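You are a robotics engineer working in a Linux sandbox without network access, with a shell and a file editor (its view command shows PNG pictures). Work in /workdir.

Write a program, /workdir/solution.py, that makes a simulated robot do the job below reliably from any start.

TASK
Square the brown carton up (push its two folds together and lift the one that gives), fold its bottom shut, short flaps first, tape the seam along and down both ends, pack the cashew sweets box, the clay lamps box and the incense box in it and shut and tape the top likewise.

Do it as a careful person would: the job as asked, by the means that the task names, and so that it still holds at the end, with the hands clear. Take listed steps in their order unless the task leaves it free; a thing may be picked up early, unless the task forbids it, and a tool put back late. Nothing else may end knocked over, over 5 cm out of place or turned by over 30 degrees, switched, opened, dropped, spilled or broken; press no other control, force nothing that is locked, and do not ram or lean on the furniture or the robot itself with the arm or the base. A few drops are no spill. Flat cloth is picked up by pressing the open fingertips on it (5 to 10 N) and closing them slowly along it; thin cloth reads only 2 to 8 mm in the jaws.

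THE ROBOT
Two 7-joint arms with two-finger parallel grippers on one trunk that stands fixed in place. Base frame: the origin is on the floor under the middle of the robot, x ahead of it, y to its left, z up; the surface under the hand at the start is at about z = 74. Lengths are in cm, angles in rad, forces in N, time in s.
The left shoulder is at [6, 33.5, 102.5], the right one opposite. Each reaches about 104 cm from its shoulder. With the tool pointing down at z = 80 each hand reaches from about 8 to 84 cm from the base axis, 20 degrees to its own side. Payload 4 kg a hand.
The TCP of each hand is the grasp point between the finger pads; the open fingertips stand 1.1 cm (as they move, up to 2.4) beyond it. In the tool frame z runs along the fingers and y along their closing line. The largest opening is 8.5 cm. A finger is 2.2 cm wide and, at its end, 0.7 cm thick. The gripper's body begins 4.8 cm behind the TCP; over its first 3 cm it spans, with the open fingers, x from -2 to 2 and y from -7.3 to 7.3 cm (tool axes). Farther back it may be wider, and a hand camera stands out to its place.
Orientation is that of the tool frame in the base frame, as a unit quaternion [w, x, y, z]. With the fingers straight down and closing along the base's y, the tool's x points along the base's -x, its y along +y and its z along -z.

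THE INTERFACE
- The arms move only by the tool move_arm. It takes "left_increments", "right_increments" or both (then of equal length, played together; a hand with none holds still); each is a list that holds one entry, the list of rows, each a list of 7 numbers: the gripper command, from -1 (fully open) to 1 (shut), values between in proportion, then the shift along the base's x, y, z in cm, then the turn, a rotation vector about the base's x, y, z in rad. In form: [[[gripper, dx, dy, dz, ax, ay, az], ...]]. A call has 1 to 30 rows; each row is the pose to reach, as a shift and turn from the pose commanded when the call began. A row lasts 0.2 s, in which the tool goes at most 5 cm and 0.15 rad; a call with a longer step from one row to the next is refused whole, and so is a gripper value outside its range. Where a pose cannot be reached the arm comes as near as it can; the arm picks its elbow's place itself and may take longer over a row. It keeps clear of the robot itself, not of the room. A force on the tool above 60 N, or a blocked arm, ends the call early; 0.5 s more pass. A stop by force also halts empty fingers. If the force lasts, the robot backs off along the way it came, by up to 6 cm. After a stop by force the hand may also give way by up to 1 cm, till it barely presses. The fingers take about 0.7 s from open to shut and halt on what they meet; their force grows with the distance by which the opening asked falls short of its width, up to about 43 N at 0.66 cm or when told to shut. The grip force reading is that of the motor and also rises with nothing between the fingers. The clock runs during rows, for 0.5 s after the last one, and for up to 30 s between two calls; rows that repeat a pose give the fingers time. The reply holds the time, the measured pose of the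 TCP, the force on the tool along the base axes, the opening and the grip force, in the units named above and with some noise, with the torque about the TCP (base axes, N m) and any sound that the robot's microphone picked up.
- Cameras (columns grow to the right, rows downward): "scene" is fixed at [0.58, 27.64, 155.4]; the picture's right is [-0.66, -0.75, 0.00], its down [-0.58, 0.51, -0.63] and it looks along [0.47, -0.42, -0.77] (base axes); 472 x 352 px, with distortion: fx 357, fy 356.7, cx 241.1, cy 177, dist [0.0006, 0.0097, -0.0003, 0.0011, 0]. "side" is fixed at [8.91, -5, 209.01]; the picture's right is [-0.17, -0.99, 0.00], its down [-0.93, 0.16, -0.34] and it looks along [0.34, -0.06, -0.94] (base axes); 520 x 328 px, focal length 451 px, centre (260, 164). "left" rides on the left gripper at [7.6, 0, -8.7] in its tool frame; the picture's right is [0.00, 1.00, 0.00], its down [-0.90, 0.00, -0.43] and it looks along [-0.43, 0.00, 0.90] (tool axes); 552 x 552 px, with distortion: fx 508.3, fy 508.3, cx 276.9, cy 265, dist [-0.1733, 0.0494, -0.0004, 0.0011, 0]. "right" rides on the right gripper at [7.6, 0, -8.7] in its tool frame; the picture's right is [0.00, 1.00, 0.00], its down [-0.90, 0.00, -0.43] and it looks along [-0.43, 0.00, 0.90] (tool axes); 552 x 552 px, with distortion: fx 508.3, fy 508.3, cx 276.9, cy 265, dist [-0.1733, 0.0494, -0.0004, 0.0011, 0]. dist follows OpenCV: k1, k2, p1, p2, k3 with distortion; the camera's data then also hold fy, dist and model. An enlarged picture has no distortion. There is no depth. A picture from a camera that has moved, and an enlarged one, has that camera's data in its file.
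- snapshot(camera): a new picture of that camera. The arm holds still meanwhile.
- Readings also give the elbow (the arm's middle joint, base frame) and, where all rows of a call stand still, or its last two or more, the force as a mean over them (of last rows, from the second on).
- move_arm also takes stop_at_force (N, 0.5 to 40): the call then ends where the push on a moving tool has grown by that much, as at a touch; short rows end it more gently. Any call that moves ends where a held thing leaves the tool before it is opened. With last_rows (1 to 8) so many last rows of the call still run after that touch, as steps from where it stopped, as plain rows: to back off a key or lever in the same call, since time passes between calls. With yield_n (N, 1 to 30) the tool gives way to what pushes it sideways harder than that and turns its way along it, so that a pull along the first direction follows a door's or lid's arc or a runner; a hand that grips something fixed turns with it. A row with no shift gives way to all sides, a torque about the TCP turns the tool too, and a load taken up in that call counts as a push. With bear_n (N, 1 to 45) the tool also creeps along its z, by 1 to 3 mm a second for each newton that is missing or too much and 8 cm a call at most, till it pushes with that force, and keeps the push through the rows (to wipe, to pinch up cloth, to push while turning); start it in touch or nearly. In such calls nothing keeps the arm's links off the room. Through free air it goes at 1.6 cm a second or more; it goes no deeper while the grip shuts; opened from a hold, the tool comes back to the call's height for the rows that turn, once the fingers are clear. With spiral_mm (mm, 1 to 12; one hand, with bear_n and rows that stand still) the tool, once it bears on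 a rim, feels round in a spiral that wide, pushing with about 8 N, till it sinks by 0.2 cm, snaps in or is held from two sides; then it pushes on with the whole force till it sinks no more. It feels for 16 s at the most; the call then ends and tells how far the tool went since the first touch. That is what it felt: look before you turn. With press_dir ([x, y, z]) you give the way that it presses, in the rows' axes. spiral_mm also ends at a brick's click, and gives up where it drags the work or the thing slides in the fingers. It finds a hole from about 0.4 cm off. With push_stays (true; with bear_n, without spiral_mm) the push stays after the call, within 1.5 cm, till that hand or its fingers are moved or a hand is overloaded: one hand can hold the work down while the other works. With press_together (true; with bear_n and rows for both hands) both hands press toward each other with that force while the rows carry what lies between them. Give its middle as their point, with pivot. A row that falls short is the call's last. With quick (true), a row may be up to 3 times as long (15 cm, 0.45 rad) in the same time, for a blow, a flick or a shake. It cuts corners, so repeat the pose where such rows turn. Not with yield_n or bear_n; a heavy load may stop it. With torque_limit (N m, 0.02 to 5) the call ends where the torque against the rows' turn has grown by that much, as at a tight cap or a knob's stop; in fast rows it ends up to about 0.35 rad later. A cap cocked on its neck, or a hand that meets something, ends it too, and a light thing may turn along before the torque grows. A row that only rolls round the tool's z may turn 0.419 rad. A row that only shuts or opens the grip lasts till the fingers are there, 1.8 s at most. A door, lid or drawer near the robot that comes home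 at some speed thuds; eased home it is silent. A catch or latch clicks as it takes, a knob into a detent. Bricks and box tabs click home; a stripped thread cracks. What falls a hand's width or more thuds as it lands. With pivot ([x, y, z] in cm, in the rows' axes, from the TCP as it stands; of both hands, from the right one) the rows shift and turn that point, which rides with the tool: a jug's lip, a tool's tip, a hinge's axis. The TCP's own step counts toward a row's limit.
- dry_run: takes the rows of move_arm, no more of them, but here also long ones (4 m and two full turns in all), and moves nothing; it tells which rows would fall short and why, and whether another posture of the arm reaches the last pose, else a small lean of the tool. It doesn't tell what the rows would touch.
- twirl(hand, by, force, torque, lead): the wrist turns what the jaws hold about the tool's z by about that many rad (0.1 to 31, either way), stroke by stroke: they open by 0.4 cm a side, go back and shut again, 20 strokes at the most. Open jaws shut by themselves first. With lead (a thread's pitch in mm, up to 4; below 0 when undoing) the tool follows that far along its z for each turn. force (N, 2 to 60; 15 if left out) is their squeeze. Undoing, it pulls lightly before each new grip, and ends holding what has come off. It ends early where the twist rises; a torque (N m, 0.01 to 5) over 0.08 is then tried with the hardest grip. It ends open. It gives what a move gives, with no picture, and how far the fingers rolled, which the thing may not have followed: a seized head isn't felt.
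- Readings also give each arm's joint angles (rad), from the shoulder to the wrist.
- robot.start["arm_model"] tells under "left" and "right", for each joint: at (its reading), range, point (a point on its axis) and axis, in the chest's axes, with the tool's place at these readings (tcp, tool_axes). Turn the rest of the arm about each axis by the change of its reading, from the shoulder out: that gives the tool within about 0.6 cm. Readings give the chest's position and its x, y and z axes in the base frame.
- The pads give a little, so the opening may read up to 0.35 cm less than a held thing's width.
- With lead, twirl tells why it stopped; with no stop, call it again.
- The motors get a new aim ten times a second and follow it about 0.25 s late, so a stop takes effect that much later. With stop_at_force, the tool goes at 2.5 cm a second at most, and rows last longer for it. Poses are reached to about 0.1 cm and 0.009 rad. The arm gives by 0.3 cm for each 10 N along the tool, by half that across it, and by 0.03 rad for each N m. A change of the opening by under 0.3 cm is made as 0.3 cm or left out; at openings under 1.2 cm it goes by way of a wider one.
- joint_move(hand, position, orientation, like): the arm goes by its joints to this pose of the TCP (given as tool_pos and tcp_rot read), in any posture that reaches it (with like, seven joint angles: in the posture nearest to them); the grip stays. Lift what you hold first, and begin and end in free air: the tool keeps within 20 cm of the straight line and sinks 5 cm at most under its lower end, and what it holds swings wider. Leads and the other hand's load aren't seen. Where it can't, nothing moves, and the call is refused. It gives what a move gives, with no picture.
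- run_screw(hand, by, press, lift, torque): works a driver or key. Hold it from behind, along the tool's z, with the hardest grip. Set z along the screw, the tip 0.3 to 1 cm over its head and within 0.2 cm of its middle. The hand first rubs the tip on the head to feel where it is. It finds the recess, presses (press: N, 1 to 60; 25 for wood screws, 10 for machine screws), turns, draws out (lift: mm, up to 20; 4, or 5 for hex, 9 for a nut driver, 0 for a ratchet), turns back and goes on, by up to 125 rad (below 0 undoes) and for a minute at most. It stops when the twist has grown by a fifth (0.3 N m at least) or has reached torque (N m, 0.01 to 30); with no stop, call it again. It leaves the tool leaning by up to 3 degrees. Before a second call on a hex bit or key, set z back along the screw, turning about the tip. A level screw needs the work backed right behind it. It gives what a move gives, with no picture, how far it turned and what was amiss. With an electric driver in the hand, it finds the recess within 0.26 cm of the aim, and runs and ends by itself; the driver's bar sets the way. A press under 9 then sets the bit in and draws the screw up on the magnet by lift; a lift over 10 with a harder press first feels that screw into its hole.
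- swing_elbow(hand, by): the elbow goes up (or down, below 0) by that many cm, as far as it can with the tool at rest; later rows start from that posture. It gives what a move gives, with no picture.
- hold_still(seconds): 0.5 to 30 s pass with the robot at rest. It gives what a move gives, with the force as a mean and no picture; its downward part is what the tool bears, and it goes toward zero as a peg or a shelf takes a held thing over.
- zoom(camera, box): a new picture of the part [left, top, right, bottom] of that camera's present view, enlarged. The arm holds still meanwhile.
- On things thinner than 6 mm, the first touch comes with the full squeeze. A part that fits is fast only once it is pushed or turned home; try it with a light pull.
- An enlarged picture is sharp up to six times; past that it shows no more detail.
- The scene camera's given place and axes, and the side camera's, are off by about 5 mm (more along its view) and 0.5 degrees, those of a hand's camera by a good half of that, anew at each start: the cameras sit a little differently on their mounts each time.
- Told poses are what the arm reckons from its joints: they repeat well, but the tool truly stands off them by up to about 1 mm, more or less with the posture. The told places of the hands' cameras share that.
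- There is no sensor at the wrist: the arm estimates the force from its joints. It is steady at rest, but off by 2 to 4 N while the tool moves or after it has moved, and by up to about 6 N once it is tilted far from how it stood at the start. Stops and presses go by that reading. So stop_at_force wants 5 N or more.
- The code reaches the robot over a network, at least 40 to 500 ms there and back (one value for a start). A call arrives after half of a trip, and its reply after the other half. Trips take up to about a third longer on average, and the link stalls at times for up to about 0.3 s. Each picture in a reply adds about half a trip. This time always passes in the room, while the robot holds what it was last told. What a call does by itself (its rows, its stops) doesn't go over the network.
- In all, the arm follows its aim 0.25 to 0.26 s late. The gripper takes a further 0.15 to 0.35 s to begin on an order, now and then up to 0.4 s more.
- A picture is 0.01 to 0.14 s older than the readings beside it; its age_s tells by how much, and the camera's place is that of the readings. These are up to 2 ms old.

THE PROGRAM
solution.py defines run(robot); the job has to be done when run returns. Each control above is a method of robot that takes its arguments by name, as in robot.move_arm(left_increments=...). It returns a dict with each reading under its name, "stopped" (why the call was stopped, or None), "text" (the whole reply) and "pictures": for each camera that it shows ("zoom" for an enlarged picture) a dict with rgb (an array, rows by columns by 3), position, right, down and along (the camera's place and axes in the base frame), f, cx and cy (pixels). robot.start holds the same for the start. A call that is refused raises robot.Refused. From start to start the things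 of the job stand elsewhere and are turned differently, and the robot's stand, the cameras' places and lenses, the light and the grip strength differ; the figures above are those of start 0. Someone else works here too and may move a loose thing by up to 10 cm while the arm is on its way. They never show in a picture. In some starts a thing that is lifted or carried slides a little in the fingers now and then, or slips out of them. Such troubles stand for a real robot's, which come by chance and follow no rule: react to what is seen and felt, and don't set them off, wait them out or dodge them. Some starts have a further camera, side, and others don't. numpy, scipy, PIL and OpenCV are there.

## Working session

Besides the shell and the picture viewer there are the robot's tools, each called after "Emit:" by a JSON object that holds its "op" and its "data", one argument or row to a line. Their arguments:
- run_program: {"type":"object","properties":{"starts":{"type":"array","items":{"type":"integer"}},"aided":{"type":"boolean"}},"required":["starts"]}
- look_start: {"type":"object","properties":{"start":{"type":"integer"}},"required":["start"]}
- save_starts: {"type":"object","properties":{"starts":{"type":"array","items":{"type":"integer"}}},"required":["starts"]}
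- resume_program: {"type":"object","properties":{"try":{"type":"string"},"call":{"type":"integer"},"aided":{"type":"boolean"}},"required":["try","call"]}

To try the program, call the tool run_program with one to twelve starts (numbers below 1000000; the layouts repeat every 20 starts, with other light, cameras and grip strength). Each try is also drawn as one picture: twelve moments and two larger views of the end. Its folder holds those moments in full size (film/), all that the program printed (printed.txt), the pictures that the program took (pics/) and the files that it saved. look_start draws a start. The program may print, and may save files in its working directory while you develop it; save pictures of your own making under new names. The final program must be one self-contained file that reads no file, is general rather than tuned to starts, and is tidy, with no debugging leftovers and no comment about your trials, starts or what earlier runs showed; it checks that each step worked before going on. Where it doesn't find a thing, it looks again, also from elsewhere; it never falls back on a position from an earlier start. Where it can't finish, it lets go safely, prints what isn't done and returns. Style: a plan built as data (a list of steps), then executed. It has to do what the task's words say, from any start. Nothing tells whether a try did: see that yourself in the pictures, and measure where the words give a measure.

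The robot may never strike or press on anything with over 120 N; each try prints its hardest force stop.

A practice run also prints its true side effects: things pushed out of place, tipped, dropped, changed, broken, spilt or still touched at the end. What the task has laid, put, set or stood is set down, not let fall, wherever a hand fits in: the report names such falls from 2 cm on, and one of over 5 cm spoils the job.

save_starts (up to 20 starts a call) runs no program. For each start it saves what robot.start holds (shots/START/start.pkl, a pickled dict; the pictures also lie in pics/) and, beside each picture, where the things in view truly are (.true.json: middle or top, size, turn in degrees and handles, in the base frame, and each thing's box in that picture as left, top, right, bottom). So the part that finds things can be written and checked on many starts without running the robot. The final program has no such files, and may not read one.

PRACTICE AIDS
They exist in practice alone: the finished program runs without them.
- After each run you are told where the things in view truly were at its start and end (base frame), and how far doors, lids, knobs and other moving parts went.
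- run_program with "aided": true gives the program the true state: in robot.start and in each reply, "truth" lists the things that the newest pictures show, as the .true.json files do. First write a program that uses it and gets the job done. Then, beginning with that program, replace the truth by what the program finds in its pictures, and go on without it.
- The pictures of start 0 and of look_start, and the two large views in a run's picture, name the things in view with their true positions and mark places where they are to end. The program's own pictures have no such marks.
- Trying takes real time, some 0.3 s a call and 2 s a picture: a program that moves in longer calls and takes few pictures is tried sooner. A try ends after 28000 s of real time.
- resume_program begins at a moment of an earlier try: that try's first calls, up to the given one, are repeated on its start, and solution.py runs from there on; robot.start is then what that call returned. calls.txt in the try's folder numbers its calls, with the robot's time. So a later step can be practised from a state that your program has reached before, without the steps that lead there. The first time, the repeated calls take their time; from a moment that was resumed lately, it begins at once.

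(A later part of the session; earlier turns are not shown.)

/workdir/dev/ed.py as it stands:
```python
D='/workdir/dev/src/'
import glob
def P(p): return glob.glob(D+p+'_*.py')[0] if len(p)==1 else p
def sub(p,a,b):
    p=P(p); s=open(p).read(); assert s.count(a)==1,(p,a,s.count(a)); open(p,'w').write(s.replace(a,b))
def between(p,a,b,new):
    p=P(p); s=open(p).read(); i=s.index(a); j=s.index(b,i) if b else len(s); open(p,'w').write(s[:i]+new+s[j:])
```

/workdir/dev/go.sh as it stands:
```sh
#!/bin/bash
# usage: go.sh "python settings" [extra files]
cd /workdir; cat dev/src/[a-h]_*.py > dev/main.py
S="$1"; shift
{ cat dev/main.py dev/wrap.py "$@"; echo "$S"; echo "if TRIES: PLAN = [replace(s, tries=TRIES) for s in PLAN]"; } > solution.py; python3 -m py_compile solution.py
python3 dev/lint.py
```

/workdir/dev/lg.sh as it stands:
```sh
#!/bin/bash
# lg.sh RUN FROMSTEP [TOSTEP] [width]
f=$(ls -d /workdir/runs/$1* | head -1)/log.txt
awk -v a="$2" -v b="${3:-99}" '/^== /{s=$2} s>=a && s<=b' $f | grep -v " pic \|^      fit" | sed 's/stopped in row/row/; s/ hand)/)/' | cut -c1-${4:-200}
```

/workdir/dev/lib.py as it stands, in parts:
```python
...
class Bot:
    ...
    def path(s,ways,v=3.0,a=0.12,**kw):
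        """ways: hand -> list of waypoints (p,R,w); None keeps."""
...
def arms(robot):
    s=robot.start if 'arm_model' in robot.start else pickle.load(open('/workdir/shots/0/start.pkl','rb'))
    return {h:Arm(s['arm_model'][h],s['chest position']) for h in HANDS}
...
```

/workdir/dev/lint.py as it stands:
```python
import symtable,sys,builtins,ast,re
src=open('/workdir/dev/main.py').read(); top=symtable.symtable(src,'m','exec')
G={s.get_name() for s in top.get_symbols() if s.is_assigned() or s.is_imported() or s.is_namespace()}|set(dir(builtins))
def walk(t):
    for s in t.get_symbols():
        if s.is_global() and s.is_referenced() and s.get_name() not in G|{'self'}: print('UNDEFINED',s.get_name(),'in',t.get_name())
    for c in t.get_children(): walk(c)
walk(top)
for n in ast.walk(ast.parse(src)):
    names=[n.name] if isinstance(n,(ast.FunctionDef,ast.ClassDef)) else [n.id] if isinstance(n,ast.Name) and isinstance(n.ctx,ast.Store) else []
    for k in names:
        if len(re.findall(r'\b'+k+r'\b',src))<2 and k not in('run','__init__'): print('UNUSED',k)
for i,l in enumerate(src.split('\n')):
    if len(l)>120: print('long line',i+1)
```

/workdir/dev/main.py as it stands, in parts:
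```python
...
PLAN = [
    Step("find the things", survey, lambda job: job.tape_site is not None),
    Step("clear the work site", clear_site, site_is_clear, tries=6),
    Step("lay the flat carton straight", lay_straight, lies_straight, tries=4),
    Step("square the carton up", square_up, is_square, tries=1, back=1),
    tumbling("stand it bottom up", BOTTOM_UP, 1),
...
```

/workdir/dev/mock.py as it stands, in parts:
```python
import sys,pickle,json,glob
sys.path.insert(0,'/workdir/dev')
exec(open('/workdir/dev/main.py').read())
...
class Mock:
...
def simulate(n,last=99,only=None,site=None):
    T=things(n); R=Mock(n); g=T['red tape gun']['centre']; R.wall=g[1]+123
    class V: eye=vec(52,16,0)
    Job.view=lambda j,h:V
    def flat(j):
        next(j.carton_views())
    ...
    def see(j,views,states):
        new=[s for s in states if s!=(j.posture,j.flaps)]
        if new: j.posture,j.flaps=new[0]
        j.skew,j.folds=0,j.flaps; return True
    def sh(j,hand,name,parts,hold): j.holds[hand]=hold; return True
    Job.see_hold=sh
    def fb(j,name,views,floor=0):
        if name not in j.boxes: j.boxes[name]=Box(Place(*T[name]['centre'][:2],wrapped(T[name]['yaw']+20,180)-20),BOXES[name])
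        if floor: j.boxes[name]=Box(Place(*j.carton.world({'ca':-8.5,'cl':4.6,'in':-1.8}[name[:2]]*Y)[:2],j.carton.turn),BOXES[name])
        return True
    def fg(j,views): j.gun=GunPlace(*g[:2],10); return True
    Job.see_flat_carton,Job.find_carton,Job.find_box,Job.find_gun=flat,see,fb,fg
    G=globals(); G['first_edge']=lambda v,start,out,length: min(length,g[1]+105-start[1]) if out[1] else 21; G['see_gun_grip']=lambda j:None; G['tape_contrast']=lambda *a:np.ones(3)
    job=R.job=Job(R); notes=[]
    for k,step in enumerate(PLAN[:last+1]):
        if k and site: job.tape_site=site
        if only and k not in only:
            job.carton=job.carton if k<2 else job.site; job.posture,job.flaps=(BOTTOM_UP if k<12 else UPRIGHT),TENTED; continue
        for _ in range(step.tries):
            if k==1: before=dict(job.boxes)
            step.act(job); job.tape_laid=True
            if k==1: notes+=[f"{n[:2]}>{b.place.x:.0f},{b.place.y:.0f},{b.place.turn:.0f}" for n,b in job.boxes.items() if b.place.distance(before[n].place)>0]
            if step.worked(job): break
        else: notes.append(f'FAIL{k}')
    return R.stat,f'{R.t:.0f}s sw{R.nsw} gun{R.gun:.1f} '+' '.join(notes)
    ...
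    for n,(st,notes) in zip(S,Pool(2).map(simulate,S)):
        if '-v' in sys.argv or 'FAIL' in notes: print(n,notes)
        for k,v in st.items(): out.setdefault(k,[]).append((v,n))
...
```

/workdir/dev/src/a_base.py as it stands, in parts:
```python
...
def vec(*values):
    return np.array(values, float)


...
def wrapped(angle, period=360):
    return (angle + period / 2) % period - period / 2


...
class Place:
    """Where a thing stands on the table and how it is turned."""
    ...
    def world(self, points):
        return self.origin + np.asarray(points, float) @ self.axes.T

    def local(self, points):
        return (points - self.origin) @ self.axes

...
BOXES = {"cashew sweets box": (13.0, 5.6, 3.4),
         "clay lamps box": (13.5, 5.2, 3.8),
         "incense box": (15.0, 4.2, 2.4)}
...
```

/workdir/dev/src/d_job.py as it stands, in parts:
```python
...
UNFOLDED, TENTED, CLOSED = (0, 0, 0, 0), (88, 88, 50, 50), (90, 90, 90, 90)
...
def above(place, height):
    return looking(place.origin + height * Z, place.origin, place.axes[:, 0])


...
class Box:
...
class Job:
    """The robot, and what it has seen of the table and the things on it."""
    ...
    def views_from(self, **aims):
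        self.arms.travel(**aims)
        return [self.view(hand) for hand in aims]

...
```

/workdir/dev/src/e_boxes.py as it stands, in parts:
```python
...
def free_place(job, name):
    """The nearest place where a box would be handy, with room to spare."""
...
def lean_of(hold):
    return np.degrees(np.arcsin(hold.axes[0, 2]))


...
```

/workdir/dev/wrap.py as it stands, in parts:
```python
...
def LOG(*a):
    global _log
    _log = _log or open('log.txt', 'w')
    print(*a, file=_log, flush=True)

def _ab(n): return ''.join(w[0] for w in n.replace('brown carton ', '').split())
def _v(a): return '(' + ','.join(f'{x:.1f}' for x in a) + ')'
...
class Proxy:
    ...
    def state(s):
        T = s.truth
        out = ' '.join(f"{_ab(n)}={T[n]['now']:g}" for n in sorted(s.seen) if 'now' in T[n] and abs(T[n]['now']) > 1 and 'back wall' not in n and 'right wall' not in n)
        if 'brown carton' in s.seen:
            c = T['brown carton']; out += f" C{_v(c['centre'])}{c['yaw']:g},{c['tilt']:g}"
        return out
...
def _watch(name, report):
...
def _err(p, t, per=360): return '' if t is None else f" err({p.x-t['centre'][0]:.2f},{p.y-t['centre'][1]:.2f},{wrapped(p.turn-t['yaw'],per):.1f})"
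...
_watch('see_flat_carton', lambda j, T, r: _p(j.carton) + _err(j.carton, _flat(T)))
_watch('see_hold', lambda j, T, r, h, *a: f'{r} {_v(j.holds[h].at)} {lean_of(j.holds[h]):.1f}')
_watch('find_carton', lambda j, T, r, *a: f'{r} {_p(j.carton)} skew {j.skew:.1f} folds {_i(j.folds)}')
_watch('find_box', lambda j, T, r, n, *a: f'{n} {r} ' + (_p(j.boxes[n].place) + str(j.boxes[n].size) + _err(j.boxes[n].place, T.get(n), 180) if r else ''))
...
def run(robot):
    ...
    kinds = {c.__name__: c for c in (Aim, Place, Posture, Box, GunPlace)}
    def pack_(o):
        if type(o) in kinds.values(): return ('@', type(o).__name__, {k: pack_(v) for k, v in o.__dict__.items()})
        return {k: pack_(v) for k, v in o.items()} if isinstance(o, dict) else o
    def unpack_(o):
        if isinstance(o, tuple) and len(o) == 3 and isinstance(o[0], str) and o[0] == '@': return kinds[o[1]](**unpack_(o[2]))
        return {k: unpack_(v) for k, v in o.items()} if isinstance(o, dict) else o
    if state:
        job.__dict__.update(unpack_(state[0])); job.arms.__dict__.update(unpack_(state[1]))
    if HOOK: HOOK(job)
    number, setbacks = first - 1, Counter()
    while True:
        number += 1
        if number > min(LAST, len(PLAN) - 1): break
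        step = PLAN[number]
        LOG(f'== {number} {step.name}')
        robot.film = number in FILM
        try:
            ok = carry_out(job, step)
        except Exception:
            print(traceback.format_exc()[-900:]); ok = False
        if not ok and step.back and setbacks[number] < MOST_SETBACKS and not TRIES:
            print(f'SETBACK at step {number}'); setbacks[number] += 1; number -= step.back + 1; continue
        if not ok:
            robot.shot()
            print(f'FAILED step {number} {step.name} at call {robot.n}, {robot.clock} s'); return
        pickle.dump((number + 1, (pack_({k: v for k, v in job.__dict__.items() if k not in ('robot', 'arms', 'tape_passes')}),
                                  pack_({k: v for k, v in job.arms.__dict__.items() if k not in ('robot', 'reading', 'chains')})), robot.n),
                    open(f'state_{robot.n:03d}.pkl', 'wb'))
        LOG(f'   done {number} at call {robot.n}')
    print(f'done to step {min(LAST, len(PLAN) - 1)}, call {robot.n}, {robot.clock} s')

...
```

```bash
cd /workdir/dev; cat > /tmp/e.py <<'EOF'
import sys; sys.path.insert(0,'/workdir/dev')
from ed import *
W='/workdir/dev/wrap.py'; M='/workdir/dev/mock.py'
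sub(W,"""_watch('see_hold', lambda j, T, r, h, *a: f'{r} {_v(j.holds[h].at)} {lean_of(j.holds[h]):.1f}')
""","""_shg, _shb = see_held_gun, see_held_box
def see_held_gun(j):
    r = _shg(j); LOG('   seen held gun', r, _v(j.holds['right'].at), f"{lean_of(j.holds['right']):.1f}"); return r
def see_held_box(j, p, l):
    h = j.holds['left']; _shb(j, p, l)
    LOG('   seen held box', len(p), j.holds['left'] is not h, _v(j.holds['left'].at - h.at), f"{lean_of(j.holds['left']):.1f}")
""")
sub(W,"""        job.__dict__.update(unpack_(state[0])); job.arms.__dict__.update(unpack_(state[1]))
""","""        job.__dict__.update(unpack_(state[0])); job.arms.__dict__.update(unpack_(state[1]))
        if 'packed' not in state[0]:
            for k, name in zip((14, 16, 17), BOXES):
                if first > k: job.packed[name] = job.boxes.pop(name)
""")
sub(W,"""        LOG(f'   done {number} at call {robot.n}')
""","""        if 13 < number < 18: LOG('   packed', *[_ab(n) + _v(job.carton.local(b.place.origin)[:2]) + _err(b.place, robot.truth.get(n), 180) for n, b in job.packed.items()])
        LOG(f'   done {number} at call {robot.n}')
""")
between(M,"    def sh(j,hand","    def fg(j,views)","""    def fb(j,name,views):
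        if name not in j.boxes: j.boxes[name]=Box(Place(*T[name]['centre'][:2],wrapped(T[name]['yaw']+20,180)-20),BOXES[name])
        return True
    def ip(j,name):
        j.views_from(left=above(j.carton,50)); j.boxes.pop(name,None)
        y={'ca':-8.5 if name in j.packed else -4.2,'cl':4.6,'in':-1.8}[name[:2]]
        j.packed[name]=Box(Place(*j.carton.world(y*Y)[:2],j.carton.turn),BOXES[name]); return True
    G=globals(); G['see_held_gun']=lambda j:True; G['see_held_box']=lambda *a:None; G['best_fit']=lambda v,n,s,g,sp:(g[0],1.0); G['is_packed']=ip
    for k,st in enumerate(PLAN):
        if st.name.startswith('pack'): PLAN[k]=replace(st,worked=partial(ip,name=st.act.keywords['name']))
""")
sub(M,"    class V: eye=vec(52,16,0)\n","""    class V:
        eye=vec(52,16,0); features=lambda:(np.zeros((0,2)),np.zeros((0,128))); on_level=lambda p,h:np.zeros((0,3))
""")
sub(M,"j.skew,j.folds=0,j.flaps; return True","j.skew,j.folds=0,(CLOSED if sys._getframe(2).f_code.co_name=='seam_is_taped' else j.flaps); return True")
sub(M,"    job=R.job=Job(R); notes=[]\n","""    job=R.job=Job(R); notes=[]
    dc=G.setdefault('_dc',drag_clear)
    def dcl(j,name): notes.append('DRAG'+name[:2]); g=free_place(j,name); dc(j,name); j.boxes[name]=replace(j.boxes[name],place=replace(g,turn=j.boxes[name].place.turn))
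    G['drag_clear']=dcl
""")
sub(M,"'FAIL' in notes","'FAIL' in notes or 'DRAG' in notes")
EOF
python3 /tmp/e.py; cd /workdir; dev/go.sh ""; cd dev; time python3 mock.py -v 2>&1 | tail -60
```

```text
0 645s sw15 gun10.3 in>65,19,-90 ca>41,22,0 cl>55,25,-90
1 641s sw12 gun10.4 in>63,19,-90 ca>44,26,0 cl>44,37,0
2 647s sw16 gun11.0 in>69,31,0 ca>42,22,0 cl>60,22,0
3 649s sw16 gun10.4 in>66,19,-90 ca>44,31,0 cl>57,25,-90
4 655s sw16 gun10.8 in>67,19,-90 ca>42,25,-90 cl>52,25,-90
5 649s sw14 gun8.0 in>58,19,-90 ca>43,28,0 cl>67,18,-90
6 647s sw16 gun10.3 in>63,19,-90 ca>42,25,0 cl>44,36,0
7 638s sw12 gun10.4 in>59,20,0 ca>44,40,0 cl>44,25,-90
8 636s sw12 gun12.0 in>68,20,0 ca>47,32,0 cl>48,22,0
9 642s sw13 gun10.4 in>62,20,0 ca>61,31,0 cl>47,25,-90
10 642s sw13 gun12.2 in>69,20,0 ca>47,22,0 cl>65,30,0
11 646s sw15 gun10.8 in>51,20,0 ca>44,31,0 cl>66,18,-90
12 626s sw13 gun11.8 in>65,26,-90 cl>44,49,0
13 639s sw14 gun10.6 in>65,23,0 ca>40,41,-90 cl>50,27,-90
14 653s sw15 gun8.0 in>60,19,-90 ca>43,31,0 cl>43,42,0
15 628s sw15 gun11.5 ca>41,27,-90 cl>53,42,0
16 641s sw13 gun10.2 in>63,19,-90 ca>42,22,0 cl>48,32,0
17 657s sw16 gun10.8 in>67,26,-90 ca>43,41,0 cl>54,31,0
18 625s sw14 gun10.7 in>69,33,0 cl>60,24,0
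19 644s sw12 gun6.8 in>58,19,-90 ca>43,32,0 cl>42,22,0
raise_elbow:511 Rj7-0.10@2x1 Lflip-0.01@19x3 Lj7-0.10@17x3
carton_views:679 LJM-1.00@5x3
see_boxes:728 LJM-1.00@2x1
set_down:950 Rj7-0.07@5x3
put_box:963 Lflip-0.11@2x1
tumble:1187 Rj6-0.05@5x3
fold_flaps:1239 arms-0.04@15x20
close_on_handle:1341 Rj7-0.43@12x7 Rnear-0.01@12x1
close_on_handle:1342 Rj7-0.34@18x10
grasp_gun:1390 Rflip-0.45@17x2 Rj135-0.41@17x1 Rnear-0.17@17x1
take_gun:1403 RJM-1.00@12x2
return_gun:1418 Rj7-0.35@17x12 Rnear-0.02@12x1
return_gun:1421 Rflip-0.44@17x1 Rj135-0.25@17x1 Rnear-0.35@17x1
gun_is_back:1427 RJM-1.00@17x1
tape_seam:1457 Rj6-0.02@16x8
tape_seam:1473 gun-0.12@19x1
tape_seam:1474 gun-0.04@5x1
tape_seam:1481 Lflip-0.06@19x3
real	0m36.768s
user	1m6.717s
sys	0m0.128s
```

Emit:
{"op": "run_program", "data": {
  "starts": [20,21,22,25,26,27],
  "aided": true
}}

```text
start 20: the program ran to its end; ended at 739 s after 385 calls; force stops 0; side effects: none; picture: runs/052_start20/film.png
truly, at the start (base frame, cm): brown carton middle [47.0, -16.0, 74.2], turned -76.0 degrees; cashew sweets box middle [37.5, 16.9, 75.7], turned -133.0 degrees; brown carton inside top [42.7, -17.1, 82.8], turned -76.0 degrees; clay lamps box middle [51.1, 7.3, 75.9], turned 71.0 degrees; incense box middle [65.8, 12.4, 75.2], turned 57.0 degrees; brown carton back wall middle [51.0, -32.5, 75.2], turned to 178.0 degrees (shut 90.0, open 0.0); brown carton back bottom flap middle [41.9, -34.8, 75.2], turned to 0.0 degrees (shut 90.0, open 0.0); brown carton left top flap middle [54.9, -10.5, 74.9], turned to 0.0 degrees (shut 90.0, open 0.0); brown carton back top flap middle [60.2, -30.3, 75.2], turned to 0.0 degrees (shut 90.0, open 0.0); brown carton front bottom flap middle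 [37.9, -18.3, 74.2], turned to 0.0 degrees (shut 90.0, open 0.0); brown carton left wall middle [46.2, -12.6, 74.9], turned to 2.0 degrees (shut 90.0, open 0.0); brown carton left bottom flap middle [37.4, -14.7, 74.9], turned to 0.0 degrees (shut 90.0, open 0.0); brown carton front top flap middle [56.1, -13.8, 74.2], turned to 0.0 degrees (shut 90.0, open 0.0); red tape gun middle [48.9, -60.6, 76.9], turned 10.0 degrees
truly, at the end (base frame, cm): brown carton middle [53.7, -10.7, 79.2], turned -93.0 degrees; cashew sweets box middle [44.6, -18.9, 76.4], turned 177.0 degrees; brown carton inside top [45.0, -10.2, 74.8], turned -93.0 degrees; clay lamps box middle [45.1, -5.6, 76.6], turned 176.0 degrees; incense box middle [44.7, -12.1, 75.7], turned -3.0 degrees; brown carton right top flap middle [44.5, -18.1, 83.9], turned to 89.9 degrees (shut 90.0, open 0.0); brown carton left top flap middle [45.5, -2.4, 83.9], turned to 89.9 degrees (shut 90.0, open 0.0); brown carton right wall middle [44.3, -22.4, 79.2], turned to 89.7 degrees (shut 90.0, open 0.0); brown carton left wall middle [45.7, 1.9, 79.2], turned to 89.7 degrees (shut 90.0, open 0.0); brown carton back top flap middle [40.6, -10.0, 84.3], turned to 90.2 degrees (shut 90.0, open 0.0); brown carton front top flap middle [49.4, -10.5, 84.3], turned to 90.2 degrees (shut 90.0, open 0.0); brown carton left bottom flap middle [45.5, -2.4, 74.5], turned to 89.7 degrees (shut 90.0, open 0.0); brown carton back wall middle [36.3, -9.8, 79.2], turned to 90.3 degrees (shut 90.0, open 0.0); red tape gun middle [49.4, -60.5, 76.9], turned 11.0 degrees; brown carton back bottom flap middle [40.6, -10.0, 74.2], turned to 90.0 degrees (shut 90.0, open 0.0); brown carton front bottom flap middle [49.4, -10.5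, 74.2], turned to 90.0 degrees (shut 90.0, open 0.0)
truly, parts that move: brown carton back wall turns from 90 (shut) to 0 (open) degrees: 178 at the start, 45.9 to 178 on the way, 90.3 at the end; brown carton back bottom flap turns from 90 (shut) to 0 (open) degrees: 0 at the start, -1.4 to 90.3 on the way, 90 at the end; brown carton left top flap turns from 90 (shut) to 0 (open) degrees: 0 at the start, 0 to 90 on the way, 89.9 at the end; brown carton back top flap turns from 90 (shut) to 0 (open) degrees: 0 at the start, 0 to 90.3 on the way, 90.2 at the end; brown carton front bottom flap turns from 90 (shut) to 0 (open) degrees: 0 at the start, -3.5 to 90.3 on the way, 90 at the end; brown carton left wall turns from 90 (shut) to 0 (open) degrees: 2 at the start, 2 to 134.1 on the way, 89.7 at the end; brown carton left bottom flap turns from 90 (shut) to 0 (open) degrees: 0 at the start, 0 to 93.8 on the way, 89.7 at the end; brown carton front top flap turns from 90 (shut) to 0 (open) degrees: 0 at the start, -0.9 to 90.3 on the way, 90.2 at the end
take the tape gun for the bottom: the tape gun slipped out of the fingers
put the tape gun back after the bottom: the tape gun slipped out of the fingers
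done to step 24, call 385, 739.0 s

start 21: the program ran to its end; ended at 725 s after 359 calls; force stops 0; side effects: none; picture: runs/052_start21/film.png
truly, at the start (base frame, cm): brown carton middle [40.1, -16.2, 74.2], turned -65.0 degrees; cashew sweets box middle [32.2, 14.6, 75.7], turned -78.0 degrees; brown carton inside top [36.0, -18.1, 82.8], turned -65.0 degrees; clay lamps box middle [43.4, 11.9, 75.9], turned -61.0 degrees; incense box middle [56.7, 13.3, 75.2], turned -124.0 degrees; brown carton back wall middle [47.2, -31.7, 75.2], turned to 178.0 degrees (shut 90.0, open 0.0); brown carton back top flap middle [55.7, -27.8, 75.2], turned to 0.0 degrees (shut 90.0, open 0.0); brown carton front top flap middle [48.6, -12.3, 74.2], turned to 0.0 degrees (shut 90.0, open 0.0); brown carton back bottom flap middle [38.7, -35.6, 75.2], turned to 0.0 degrees (shut 90.0, open 0.0); brown carton left wall middle [38.6, -13.0, 74.9], turned to 2.0 degrees (shut 90.0, open 0.0); brown carton left top flap middle [46.8, -9.3, 74.9], turned to 0.0 degrees (shut 90.0, open 0.0); carton leaflet middle [75.9, -23.0, 87.3], turned -78.0 degrees; brown carton front bottom flap middle [31.6, -20.1, 74.2], turned to 0.0 degrees (shut 90.0, open 0.0); brown carton left bottom flap middle [30.5, -16.8, 74.9], turned to 0.0 degrees (shut 90.0, open 0.0); red tape gun middle [43.9, -55.6, 76.9], turned 10.0 degrees
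truly, at the end (base frame, cm): brown carton middle [52.2, -10.1, 79.2], turned -92.0 degrees; cashew sweets box middle [43.2, -18.4, 76.4], turned -1.0 degrees; brown carton inside top [43.6, -9.9, 74.8], turned -92.0 degrees; clay lamps box middle [43.6, -5.2, 76.6], turned -2.0 degrees; incense box middle [43.4, -11.7, 75.7], turned 179.0 degrees; brown carton right top flap middle [43.3, -17.8, 83.9], turned to 89.9 degrees (shut 90.0, open 0.0); brown carton left top flap middle [43.8, -2.1, 83.9], turned to 89.9 degrees (shut 90.0, open 0.0); brown carton right wall middle [43.2, -22.1, 79.2], turned to 89.6 degrees (shut 90.0, open 0.0); brown carton left wall middle [43.9, 2.2, 79.2], turned to 89.6 degrees (shut 90.0, open 0.0); red tape gun middle [44.0, -55.7, 76.9], turned 9.0 degrees; brown carton back top flap middle [39.2, -9.9, 84.3], turned to 90.2 degrees (shut 90.0, open 0.0); brown carton front top flap middle [47.9, -10.0, 84.3], turned to 90.2 degrees (shut 90.0, open 0.0); brown carton left bottom flap middle [43.8, -2.1, 74.5], turned to 89.7 degrees (shut 90.0, open 0.0); brown carton back wall middle [34.9, -9.8, 79.2], turned to 90.4 degrees (shut 90.0, open 0.0); brown carton back bottom flap middle [39.2, -9.9, 74.2], turned to 90.0 degrees (shut 90.0, open 0.0); brown carton front bottom flap middle [47.9, -10.0, 74.2], turned to 90.0 degrees (shut 90.0, open 0.0)
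truly, parts that move: brown carton back wall turns from 90 (shut) to 0 (open) degrees: 178 at the start, 45.6 to 178 on the way, 90.4 at the end; brown carton back top flap turns from 90 (shut) to 0 (open) degrees: 0 at the start, -0.1 to 90.3 on the way, 90.2 at the end; brown carton front top flap turns from 90 (shut) to 0 (open) degrees: 0 at the start, -1.7 to 90.3 on the way, 90.2 at the end; brown carton back bottom flap turns from 90 (shut) to 0 (open) degrees: 0 at the start, -1.5 to 90.3 on the way, 90 at the end; brown carton left wall turns from 90 (shut) to 0 (open) degrees: 2 at the start, 2 to 134.4 on the way, 89.6 at the end; brown carton left top flap turns from 90 (shut) to 0 (open) degrees: 0 at the start, 0 to 90 on the way, 89.9 at the end; brown carton front bottom flap turns from 90 (shut) to 0 (open) degrees: 0 at the start, -4 to 90.3 on the way, 90 at the end; brown carton left bottom flap turns from 90 (shut) to 0 (open) degrees: 0 at the start, 0 to 94 on the way, 89.7 at the end
clear the work site: the incense box is not between the fingers
done to step 24, call 359, 725.1 s

start 22: the program ran to its end; ended at 860 s after 347 calls; force stops 0; side effects: none; picture: runs/052_start22/film.png
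truly, at the start (base frame, cm): brown carton middle [45.9, -14.9, 74.2], turned -92.0 degrees; cashew sweets box middle [41.8, 14.9, 75.7], turned -55.0 degrees; brown carton inside top [41.5, -14.7, 82.8], turned -92.0 degrees; clay lamps box middle [57.6, 9.3, 75.9], turned -94.0 degrees; incense box middle [73.8, 2.5, 75.2], turned -87.0 degrees; brown carton back wall middle [45.4, -31.8, 75.2], turned to 178.0 degrees (shut 90.0, open 0.0); brown carton back top flap middle [54.8, -32.1, 75.2], turned to 0.0 degrees (shut 90.0, open 0.0); brown carton back bottom flap middle [36.0, -31.6, 75.2], turned to 0.0 degrees (shut 90.0, open 0.0); brown carton front top flap middle [55.3, -15.1, 74.2], turned to 0.0 degrees (shut 90.0, open 0.0); brown carton left wall middle [46.0, -11.3, 74.9], turned to 2.0 degrees (shut 90.0, open 0.0); brown carton left top flap middle [55.0, -11.6, 74.9], turned to 0.0 degrees (shut 90.0, open 0.0); brown carton front bottom flap middle [36.5, -14.6, 74.2], turned to 0.0 degrees (shut 90.0, open 0.0); brown carton left bottom flap middle [37.0, -11.1, 74.9], turned to 0.0 degrees (shut 90.0, open 0.0); red tape gun middle [53.9, -55.6, 76.9], turned 10.0 degrees
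truly, at the end (base frame, cm): brown carton middle [55.0, -10.6, 79.2], turned -93.0 degrees; cashew sweets box middle [46.0, -18.9, 76.4], turned -3.0 degrees; brown carton inside top [46.4, -10.2, 74.8], turned -93.0 degrees; clay lamps box middle [46.5, -5.4, 76.6], turned -4.0 degrees; incense box middle [46.2, -11.9, 75.7], turned -2.0 degrees; brown carton right top flap middle [46.0, -18.1, 83.9], turned to 90.0 degrees (shut 90.0, open 0.0); brown carton left top flap middle [46.7, -2.4, 83.9], turned to 90.0 degrees (shut 90.0, open 0.0); brown carton right wall middle [45.8, -22.4, 79.2], turned to 89.7 degrees (shut 90.0, open 0.0); brown carton left wall middle [46.9, 1.9, 79.2], turned to 89.7 degrees (shut 90.0, open 0.0); brown carton back top flap middle [42.0, -10.1, 84.3], turned to 90.2 degrees (shut 90.0, open 0.0); brown carton front top flap middle [50.7, -10.4, 84.3], turned to 90.2 degrees (shut 90.0, open 0.0); brown carton left bottom flap middle [46.7, -2.4, 74.5], turned to 89.7 degrees (shut 90.0, open 0.0); red tape gun middle [53.7, -55.6, 76.9], turned 12.0 degrees; brown carton back wall middle [37.7, -9.9, 79.2], turned to 90.3 degrees (shut 90.0, open 0.0); brown carton back bottom flap middle [42.0, -10.1, 74.2], turned to 90.0 degrees (shut 90.0, open 0.0); brown carton front bottom flap middle [50.7, -10.4, 74.2], turned to 90.0 degrees (shut 90.0, open 0.0)
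truly, parts that move: brown carton back wall turns from 90 (shut) to 0 (open) degrees: 178 at the start, 45.7 to 178 on the way, 90.3 at the end; brown carton back top flap turns from 90 (shut) to 0 (open) degrees: 0 at the start, -0.1 to 90.3 on the way, 90.2 at the end; brown carton back bottom flap turns from 90 (shut) to 0 (open) degrees: 0 at the start, -1.4 to 90.3 on the way, 90 at the end; brown carton front top flap turns from 90 (shut) to 0 (open) degrees: 0 at the start, -1.5 to 90.3 on the way, 90.2 at the end; brown carton left wall turns from 90 (shut) to 0 (open) degrees: 2 at the start, 2 to 134.3 on the way, 89.7 at the end; brown carton left top flap turns from 90 (shut) to 0 (open) degrees: 0 at the start, 0 to 90 on the way, 90 at the end; brown carton front bottom flap turns from 90 (shut) to 0 (open) degrees: 0 at the start, -3.7 to 90.3 on the way, 90 at the end; brown carton left bottom flap turns from 90 (shut) to 0 (open) degrees: 0 at the start, 0 to 95.3 on the way, 89.7 at the end
done to step 24, call 347, 858.2 s

start 25: the program ran to its end; ended at 750 s after 344 calls; force stops 0; side effects: none; picture: runs/052_start25/film.png
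truly, at the start (base frame, cm): brown carton middle [40.8, -17.3, 74.2], turned -109.0 degrees; cashew sweets box middle [27.4, 13.7, 75.7], turned -60.0 degrees; brown carton inside top [36.6, -15.9, 82.8], turned -109.0 degrees; clay lamps box middle [37.4, 5.0, 75.9], turned -89.0 degrees; incense box middle [47.5, 12.6, 75.2], turned -105.0 degrees; brown carton back top flap middle [44.1, -36.5, 75.2], turned to 0.0 degrees (shut 90.0, open 0.0); brown carton back wall middle [35.2, -33.4, 75.2], turned to 178.0 degrees (shut 90.0, open 0.0); brown carton front top flap middle [49.7, -20.4, 74.2], turned to 0.0 degrees (shut 90.0, open 0.0); brown carton left top flap middle [50.4, -17.0, 74.9], turned to 0.0 degrees (shut 90.0, open 0.0); carton leaflet middle [69.5, -20.3, 87.3], turned -107.0 degrees; brown carton back bottom flap middle [26.3, -30.3, 75.2], turned to 0.0 degrees (shut 90.0, open 0.0); brown carton left wall middle [42.0, -14.0, 74.9], turned to 2.0 degrees (shut 90.0, open 0.0); brown carton left bottom flap middle [33.5, -11.1, 74.9], turned to 0.0 degrees (shut 90.0, open 0.0); brown carton front bottom flap middle [31.9, -14.3, 74.2], turned to 0.0 degrees (shut 90.0, open 0.0); red tape gun middle [38.9, -60.6, 76.9], turned 10.0 degrees
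truly, at the end (base frame, cm): brown carton middle [47.2, -10.4, 79.2], turned -92.0 degrees; cashew sweets box middle [38.2, -18.8, 76.4], turned -2.0 degrees; brown carton inside top [38.5, -10.1, 74.8], turned -92.0 degrees; clay lamps box middle [38.5, -5.1, 76.6], turned -4.0 degrees; incense box middle [38.4, -11.7, 75.7], turned -2.0 degrees; brown carton right top flap middle [38.2, -18.0, 83.9], turned to 90.0 degrees (shut 90.0, open 0.0); brown carton left top flap middle [38.9, -2.3, 83.9], turned to 90.0 degrees (shut 90.0, open 0.0); brown carton right wall middle [38.0, -22.3, 79.2], turned to 89.5 degrees (shut 90.0, open 0.0); brown carton left wall middle [39.0, 2.0, 79.2], turned to 89.5 degrees (shut 90.0, open 0.0); brown carton back top flap middle [34.2, -10.0, 84.3], turned to 90.2 degrees (shut 90.0, open 0.0); brown carton front top flap middle [42.9, -10.3, 84.3], turned to 90.2 degrees (shut 90.0, open 0.0); brown carton left bottom flap middle [38.9, -2.3, 74.5], turned to 89.7 degrees (shut 90.0, open 0.0); brown carton back wall middle [29.8, -9.9, 79.2], turned to 90.5 degrees (shut 90.0, open 0.0); red tape gun middle [39.1, -60.4, 76.9], turned 9.0 degrees; brown carton back bottom flap middle [34.2, -10.0, 74.2], turned to 90.0 degrees (shut 90.0, open 0.0); brown carton front bottom flap middle [42.9, -10.3, 74.2], turned to 90.0 degrees (shut 90.0, open 0.0)
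truly, parts that move: brown carton back top flap turns from 90 (shut) to 0 (open) degrees: 0 at the start, 0 to 90.3 on the way, 90.2 at the end; brown carton back wall turns from 90 (shut) to 0 (open) degrees: 178 at the start, 45.7 to 178 on the way, 90.5 at the end; brown carton front top flap turns from 90 (shut) to 0 (open) degrees: 0 at the start, -0.4 to 90.3 on the way, 90.2 at the end; brown carton left top flap turns from 90 (shut) to 0 (open) degrees: 0 at the start, 0 to 90 on the way, 90 at the end; brown carton back bottom flap turns from 90 (shut) to 0 (open) degrees: 0 at the start, -1.5 to 90.3 on the way, 90 at the end; brown carton left wall turns from 90 (shut) to 0 (open) degrees: 2 at the start, 2 to 134.3 on the way, 89.5 at the end; brown carton left bottom flap turns from 90 (shut) to 0 (open) degrees: 0 at the start, 0 to 93.8 on the way, 89.7 at the end; brown carton front bottom flap turns from 90 (shut) to 0 (open) degrees: 0 at the start, -3.5 to 90.3 on the way, 90 at the end
done to step 24, call 344, 749.7 s

start 26: the program ran to its end; ended at 705 s after 338 calls; force stops 0; side effects: none; picture: runs/052_start26/film.png
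truly, at the start (base frame, cm): brown carton middle [42.8, -15.0, 74.2], turned -64.0 degrees; cashew sweets box middle [35.2, 16.2, 75.7], turned 87.0 degrees; brown carton inside top [38.8, -16.9, 82.8], turned -64.0 degrees; clay lamps box middle [44.3, 9.7, 75.9], turned -92.0 degrees; incense box middle [57.4, 11.8, 75.2], turned 20.0 degrees; brown carton back wall middle [50.1, -30.3, 75.2], turned to 178.0 degrees (shut 90.0, open 0.0); brown carton back top flap middle [58.6, -26.2, 75.2], turned to 0.0 degrees (shut 90.0, open 0.0); brown carton right wall middle [51.7, -33.5, 74.5], turned to 2.0 degrees (shut 90.0, open 0.0); brown carton back bottom flap middle [41.7, -34.3, 75.2], turned to 0.0 degrees (shut 90.0, open 0.0); brown carton right top flap middle [59.8, -29.6, 74.5], turned to -0.0 degrees (shut 90.0, open 0.0); brown carton left wall middle [41.3, -11.8, 74.9], turned to 2.0 degrees (shut 90.0, open 0.0); brown carton front top flap middle [51.3, -10.9, 74.2], turned to 0.0 degrees (shut 90.0, open 0.0); brown carton left top flap middle [49.4, -7.9, 74.9], turned to 0.0 degrees (shut 90.0, open 0.0); brown carton right bottom flap middle [43.5, -37.3, 74.5], turned to -0.0 degrees (shut 90.0, open 0.0); brown carton front bottom flap middle [34.3, -19.0, 74.2], turned to 0.0 degrees (shut 90.0, open 0.0); brown carton left bottom flap middle [33.2, -15.7, 74.9], turned to 0.0 degrees (shut 90.0, open 0.0)
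truly, at the end (base frame, cm): brown carton middle [52.2, -10.2, 79.2], turned -92.0 degrees; cashew sweets box middle [43.2, -18.6, 76.4], turned 178.0 degrees; brown carton inside top [43.6, -9.9, 74.8], turned -92.0 degrees; clay lamps box middle [43.6, -5.1, 76.6], turned -4.0 degrees; incense box middle [43.4, -11.6, 75.7], turned -2.0 degrees; brown carton right top flap middle [43.3, -17.9, 83.9], turned to 89.9 degrees (shut 90.0, open 0.0); brown carton left top flap middle [43.8, -2.1, 83.9], turned to 89.9 degrees (shut 90.0, open 0.0); brown carton right wall middle [43.1, -22.2, 79.2], turned to 89.4 degrees (shut 90.0, open 0.0); brown carton left wall middle [43.9, 2.2, 79.2], turned to 89.4 degrees (shut 90.0, open 0.0); brown carton back top flap middle [39.2, -9.9, 84.3], turned to 90.2 degrees (shut 90.0, open 0.0); brown carton front top flap middle [47.9, -10.1, 84.3], turned to 90.2 degrees (shut 90.0, open 0.0); brown carton left bottom flap middle [43.8, -2.1, 74.5], turned to 89.7 degrees (shut 90.0, open 0.0); red tape gun middle [44.1, -60.3, 76.9], turned 11.0 degrees; brown carton back wall middle [34.9, -9.8, 79.2], turned to 90.6 degrees (shut 90.0, open 0.0); brown carton back bottom flap middle [39.2, -9.9, 74.2], turned to 90.0 degrees (shut 90.0, open 0.0); brown carton front bottom flap middle [47.9, -10.1, 74.2], turned to 90.0 degrees (shut 90.0, open 0.0)
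truly, parts that move: brown carton back wall turns from 90 (shut) to 0 (open) degrees: 178 at the start, 45.8 to 178 on the way, 90.6 at the end; brown carton back top flap turns from 90 (shut) to 0 (open) degrees: 0 at the start, 0 to 90.3 on the way, 90.2 at the end; brown carton right wall turns from 90 (shut) to 0 (open) degrees: 2 at the start, 2 to 134.2 on the way, 89.4 at the end; brown carton back bottom flap turns from 90 (shut) to 0 (open) degrees: 0 at the start, -1.5 to 90.3 on the way, 90 at the end; brown carton right top flap turns from 90 (shut) to 0 (open) degrees: -0 at the start, -0 to 97.6 on the way, 89.9 at the end; brown carton left wall turns from 90 (shut) to 0 (open) degrees: 2 at the start, 2 to 134.2 on the way, 89.4 at the end; brown carton front top flap turns from 90 (shut) to 0 (open) degrees: 0 at the start, -1.5 to 90.3 on the way, 90.2 at the end; brown carton left top flap turns from 90 (shut) to 0 (open) degrees: 0 at the start, 0 to 90 on the way, 89.9 at the end
clear the work site: the incense box slipped out of the fingers
done to step 24, call 338, 704.9 s

start 27: the program ran to its end; ended at 393 s after 192 calls; force stops 0; side effects: none; picture: runs/052_start27/film.png
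truly, at the start (base frame, cm): brown carton middle [43.9, -15.2, 74.2], turned -85.0 degrees; cashew sweets box middle [32.3, 13.5, 75.7], turned -102.0 degrees; brown carton inside top [39.5, -15.6, 82.8], turned -85.0 degrees; clay lamps box middle [43.6, 14.7, 75.9], turned -98.0 degrees; incense box middle [58.7, 16.4, 75.2], turned -18.0 degrees; brown carton back wall middle [45.4, -32.2, 75.2], turned to 178.0 degrees (shut 90.0, open 0.0); brown carton back top flap middle [54.7, -31.4, 75.2], turned to 0.0 degrees (shut 90.0, open 0.0); brown carton right wall middle [45.7, -35.7, 74.5], turned to 2.0 degrees (shut 90.0, open 0.0); brown carton right top flap middle [54.6, -34.9, 74.5], turned to -0.0 degrees (shut 90.0, open 0.0); brown carton back bottom flap middle [36.0, -33.0, 75.2], turned to 0.0 degrees (shut 90.0, open 0.0); brown carton front top flap middle [53.2, -14.4, 74.2], turned to 0.0 degrees (shut 90.0, open 0.0); brown carton left wall middle [43.6, -11.7, 74.9], turned to 2.0 degrees (shut 90.0, open 0.0); brown carton left top flap middle [52.6, -11.0, 74.9], turned to 0.0 degrees (shut 90.0, open 0.0); brown carton right bottom flap middle [36.7, -36.4, 74.5], turned to -0.0 degrees (shut 90.0, open 0.0); brown carton front bottom flap middle [34.5, -16.1, 74.2], turned to 0.0 degrees (shut 90.0, open 0.0); brown carton left bottom flap middle [34.6, -12.5, 74.9], turned to 0.0 degrees (shut 90.0, open 0.0)
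truly, at the end (base frame, cm): brown carton middle [41.7, -6.1, 87.6], turned -159.0 degrees; cashew sweets box middle [42.8, 40.0, 75.7], turned 0.0 degrees; brown carton inside top [44.8, -14.2, 92.1], turned -159.0 degrees; clay lamps box middle [44.3, 25.0, 75.9], turned -90.0 degrees; incense box middle [59.4, 20.5, 75.2], turned 0.0 degrees; brown carton left bottom flap middle [52.1, -11.4, 92.3], turned to 90.0 degrees (shut 90.0, open 0.0); brown carton front bottom flap middle [43.3, -10.2, 92.7], turned to 90.2 degrees (shut 90.0, open 0.0); brown carton back bottom flap middle [46.3, -18.4, 92.7], turned to 90.2 degrees (shut 90.0, open 0.0); brown carton left wall middle [56.1, -9.9, 87.6], turned to 89.4 degrees (shut 90.0, open 0.0); brown carton right bottom flap middle [37.4, -17.1, 92.3], turned to 90.0 degrees (shut 90.0, open 0.0); brown carton back wall middle [47.8, -22.4, 87.6], turned to 90.6 degrees (shut 90.0, open 0.0); brown carton right wall middle [33.4, -18.7, 87.6], turned to 89.4 degrees (shut 90.0, open 0.0); brown carton left top flap middle [56.1, -9.9, 78.7], turned to -0.0 degrees (shut 90.0, open 0.0); brown carton front top flap middle [41.8, -6.3, 78.3], turned to 1.5 degrees (shut 90.0, open 0.0); brown carton back top flap middle [47.8, -22.4, 78.3], turned to 0.1 degrees (shut 90.0, open 0.0)
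truly, parts that move: brown carton back wall turns from 90 (shut) to 0 (open) degrees: 178 at the start, 45.8 to 178 on the way, 90.6 at the end; brown carton back top flap turns from 90 (shut) to 0 (open) degrees: 0 at the start, -0.1 to 2.9 on the way, 0.1 at the end; brown carton right wall turns from 90 (shut) to 0 (open) degrees: 2 at the start, 2 to 134.2 on the way, 89.4 at the end; brown carton right top flap turns from 90 (shut) to 0 (open) degrees: -0 at the start, -0 to -0 on the way, 0 at the end; brown carton back bottom flap turns from 90 (shut) to 0 (open) degrees: 0 at the start, -1.5 to 90.3 on the way, 90.2 at the end; brown carton front top flap turns from 90 (shut) to 0 (open) degrees: 0 at the start, -0.7 to 1.5 on the way, 1.5 at the end; brown carton left wall turns from 90 (shut) to 0 (open) degrees: 2 at the start, 2 to 134.2 on the way, 89.4 at the end; brown carton left top flap turns from 90 (shut) to 0 (open) degrees: 0 at the start, 0 to 0 on the way, -0 at the end
put the tape gun back after the bottom: the tape gun slipped out of the fingers
put the tape gun back after the bottom: the right hand cannot reach
put the tape gun back after the bottom: the right hand cannot reach
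FAILED step 9 put the tape gun back after the bottom at call 192, 391.8 s
```

```bash
cd /workdir; dev/lg.sh 052_start27 9 9 260; ls runs/052_start27 | tail -30; ls runs/052_start27/pics | tail
```

```text
== 9 put the tape gun back after the bottom
   HELD rtg (-20.0,-16.9,22.2) 179
159 340s travel:534 R(44.3,-55.0,101.5)F(-0,1,1)w0.0 | bbf=90.2 fbf=90.2 ftf=1.5 lbf=90 lw=89.4 rbf=90 C(41.7,-6.1,87.6)-159,90 ! heard: thud row 13 (right): the held thing left the tool
160 341s back_off:1568 L(50.7,-2.6,117.8)F(-0,-0,1)w8.5 R(44.3,-55.0,104.0)F(-1,1,0)w0.0 | bbf=90.2 fbf=90.2 ftf=1.5 lbf=90 lw=89.4 rbf=90 C(41.7,-6.1,87.6)-159,90
161 342s travel:534 R(44.0,-56.5,100.9)F(-0,1,1)w7.6 | bbf=90.2 fbf=90.2 ftf=1.5 lbf=90 lw=89.4 rbf=90 C(41.7,-6.1,87.6)-159,90
   seen find_gun False 
163 344s travel:534 R(44.9,-55.0,118.9)F(-1,1,0)w8.5 | bbf=90.2 fbf=90.2 ftf=1.5 lbf=90 lw=89.4 rbf=90 C(41.7,-6.1,87.6)-159,90
   seen find_gun True (32.7,-33.7,15.2)180,0 err(0.07,0.03,0.2)
165 347s travel:534 R(32.2,-32.7,100.9)F(-1,0,-0)w8.5 | bbf=90.2 fbf=90.2 ftf=1.5 lbf=90 lw=89.4 rbf=90 C(41.7,-6.1,87.6)-159,90
   seen find_gun False 
167 350s raise_elbow:511 R(32.3,-32.7,100.9)F(-0,1,2)w8.5 | bbf=90.2 fbf=90.2 ftf=1.5 lbf=90 lw=89.4 rbf=90 C(41.7,-6.1,87.6)-159,90 e(-7,-25,142)
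168 352s travel:534 R(45.0,-54.9,118.9)F(-2,-1,-1)w8.5 | bbf=90.2 fbf=90.2 ftf=1.5 lbf=90 lw=89.4 rbf=90 C(41.7,-6.1,87.6)-159,90
   seen find_gun True (32.6,-33.6,15.3)180,0 err(0.01,0.05,0.3)
170 357s close_on_handle:1341 R(25.7,-35.6,91.0)F(-1,1,2)w5.5 | bbf=90.2 fbf=90.2 ftf=1.5 lbf=90 lw=89.4 rbf=90 C(41.7,-6.1,87.6)-159,90 ?rq(-1.2,-0.2,-0.7,2.5,-0.4,0.7,1.1)e(2,-24,143) ! right hand out of reach, approached as far as the arm can: row 10 (row 1
171 359s back_off:1568 L(50.7,-2.6,117.8)F(0,1,1)w8.5 R(25.7,-35.7,97.5)F(-2,0,-0)w5.5 | bbf=90.2 fbf=90.2 ftf=1.5 lbf=90 lw=89.4 rbf=90 C(41.7,-6.1,87.6)-159,90
172 360s raise_elbow:511 R(25.7,-35.7,97.5)F(-2,2,-0)w5.5 | bbf=90.2 fbf=90.2 ftf=1.5 lbf=90 lw=89.4 rbf=90 C(41.7,-6.1,87.6)-159,90 e(-3,-21,142)
173 362s back_off:1568 L(50.7,-2.6,117.8)F(1,1,1)w8.5 R(25.7,-35.7,104.0)F(-2,1,-1)w5.5 | bbf=90.2 fbf=90.2 lbf=90 lw=89.4 rbf=90 C(41.7,-6.1,87.6)-159,90
174 363s raise_elbow:511 R(25.7,-35.6,104.0)F(-1,1,1)w5.5 | bbf=90.2 fbf=90.2 lbf=90 lw=89.4 rbf=90 C(41.7,-6.1,87.6)-159,90 e(-7,-22,141)
175 366s travel:534 R(43.9,-56.5,100.8)F(-2,1,0)w8.5 | bbf=90.2 fbf=90.2 ftf=1.5 lbf=90 lw=89.4 rbf=90 C(41.7,-6.1,87.6)-159,90
   seen find_gun False 
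177 368s travel:534 R(44.9,-55.1,118.9)F(-2,-0,1)w8.5 | bbf=90.2 fbf=90.2 ftf=1.5 lbf=90 lw=89.4 rbf=90 C(41.7,-6.1,87.6)-159,90
   seen find_gun True (32.7,-33.7,15.1)180,0 err(0.09,0.03,0.1)
179 372s travel:534 R(32.4,-32.8,100.9)F(-1,1,2)w8.5 | bbf=90.2 fbf=90.2 ftf=1.5 lbf=90 lw=89.4 rbf=90 C(41.7,-6.1,87.6)-159,90
   seen find_gun False 
181 375s travel:534 R(44.9,-55.0,118.9)F(-2,1,0)w8.5 | bbf=90.2 fbf=90.2 ftf=1.5 lbf=90 lw=89.4 rbf=90 C(41.7,-6.1,87.6)-159,90
   seen find_gun True (32.7,-33.6,15.4)180,0 err(0.05,0.06,0.4)
183 380s close_on_handle:1341 R(25.8,-35.8,91.0)F(-2,1,0)w5.5 | bbf=90.2 fbf=90.2 ftf=1.5 lbf=90 lw=89.4 rbf=90 C(41.7,-6.1,87.6)-159,90 ?rq(-1.1,-0.2,-0.6,2.5,-0.4,0.7,1.0)e(1,-25,143) ! right hand out of reach, approached as far as the arm can: row 10 (row 1
184 382s back_off:1568 L(50.7,-2.7,117.8)F(-1,1,1)w8.5 R(25.7,-35.8,101.8)F(-1,-0,-1)w5.5 | bbf=90.2 fbf=90.2 lbf=90 lw=89.4 rbf=90 C(41.7,-6.1,87.6)-159,90
185 384s raise_elbow:511 R(25.7,-35.8,101.8)F(-0,0,-0)w5.5 | bbf=90.2 fbf=90.2 lbf=90 lw=89.4 rbf=90 C(41.7,-6.1,87.6)-159,90 e(-5,-20,141)
186 384s back_off:1568 L(50.7,-2.6,117.8)F(-1,1,1)w8.5 R(25.7,-35.8,104.1)F(-2,-0,0)w5.5 | bbf=90.2 fbf=90.2 lbf=90 lw=89.4 rbf=90 C(41.7,-6.1,87.6)-159,90
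187 386s raise_elbow:511 R(25.7,-35.8,104.0)F(-2,0,1)w5.5 | bbf=90.2 fbf=90.2 lbf=90 lw=89.4 rbf=90 C(41.7,-6.1,87.6)-159,90 e(-8,-24,141)
188 389s travel:534 R(43.9,-56.4,100.9)F(-2,1,1)w8.5 | bbf=90.2 fbf=90.2 ftf=1.5 lbf=90 lw=89.4 rbf=90 C(41.7,-6.1,87.6)-159,90
   seen find_gun False 
190 392s travel:534 R(44.8,-55.0,118.8)F(-1,1,1)w8.5 | bbf=90.2 fbf=90.2 ftf=1.5 lbf=90 lw=89.4 rbf=90 C(41.7,-6.1,87.6)-159,90
   seen find_gun True (32.6,-33.6,15.3)180,0 err(0.03,0.07,0.3)
fit_114_tg97.jpg
fit_118_tg100.jpg
fit_123_tg100.jpg
fit_124_c98.jpg
fit_132_tg100.jpg
fit_158_c97.jpg
fit_162_tg0.jpg
fit_164_tg42.jpg
fit_166_tg0.jpg
fit_169_tg44.jpg
fit_176_tg0.jpg
fit_178_tg37.jpg
fit_180_tg0.jpg
fit_182_tg44.jpg
fit_189_tg0.jpg
fit_191_tg31.jpg
log.txt
moves.pkl
pics
printed.txt
solution.py
state_006.pkl
state_040.pkl
state_051.pkl
state_073.pkl
state_083.pkl
state_102.pkl
state_112.pkl
state_123.pkl
state_158.pkl
219_right.json
219_right.png
221_right.json
221_right.png
229_right.json
229_right.png
231_right.json
231_right.png
232_scene.json
232_scene.png
```

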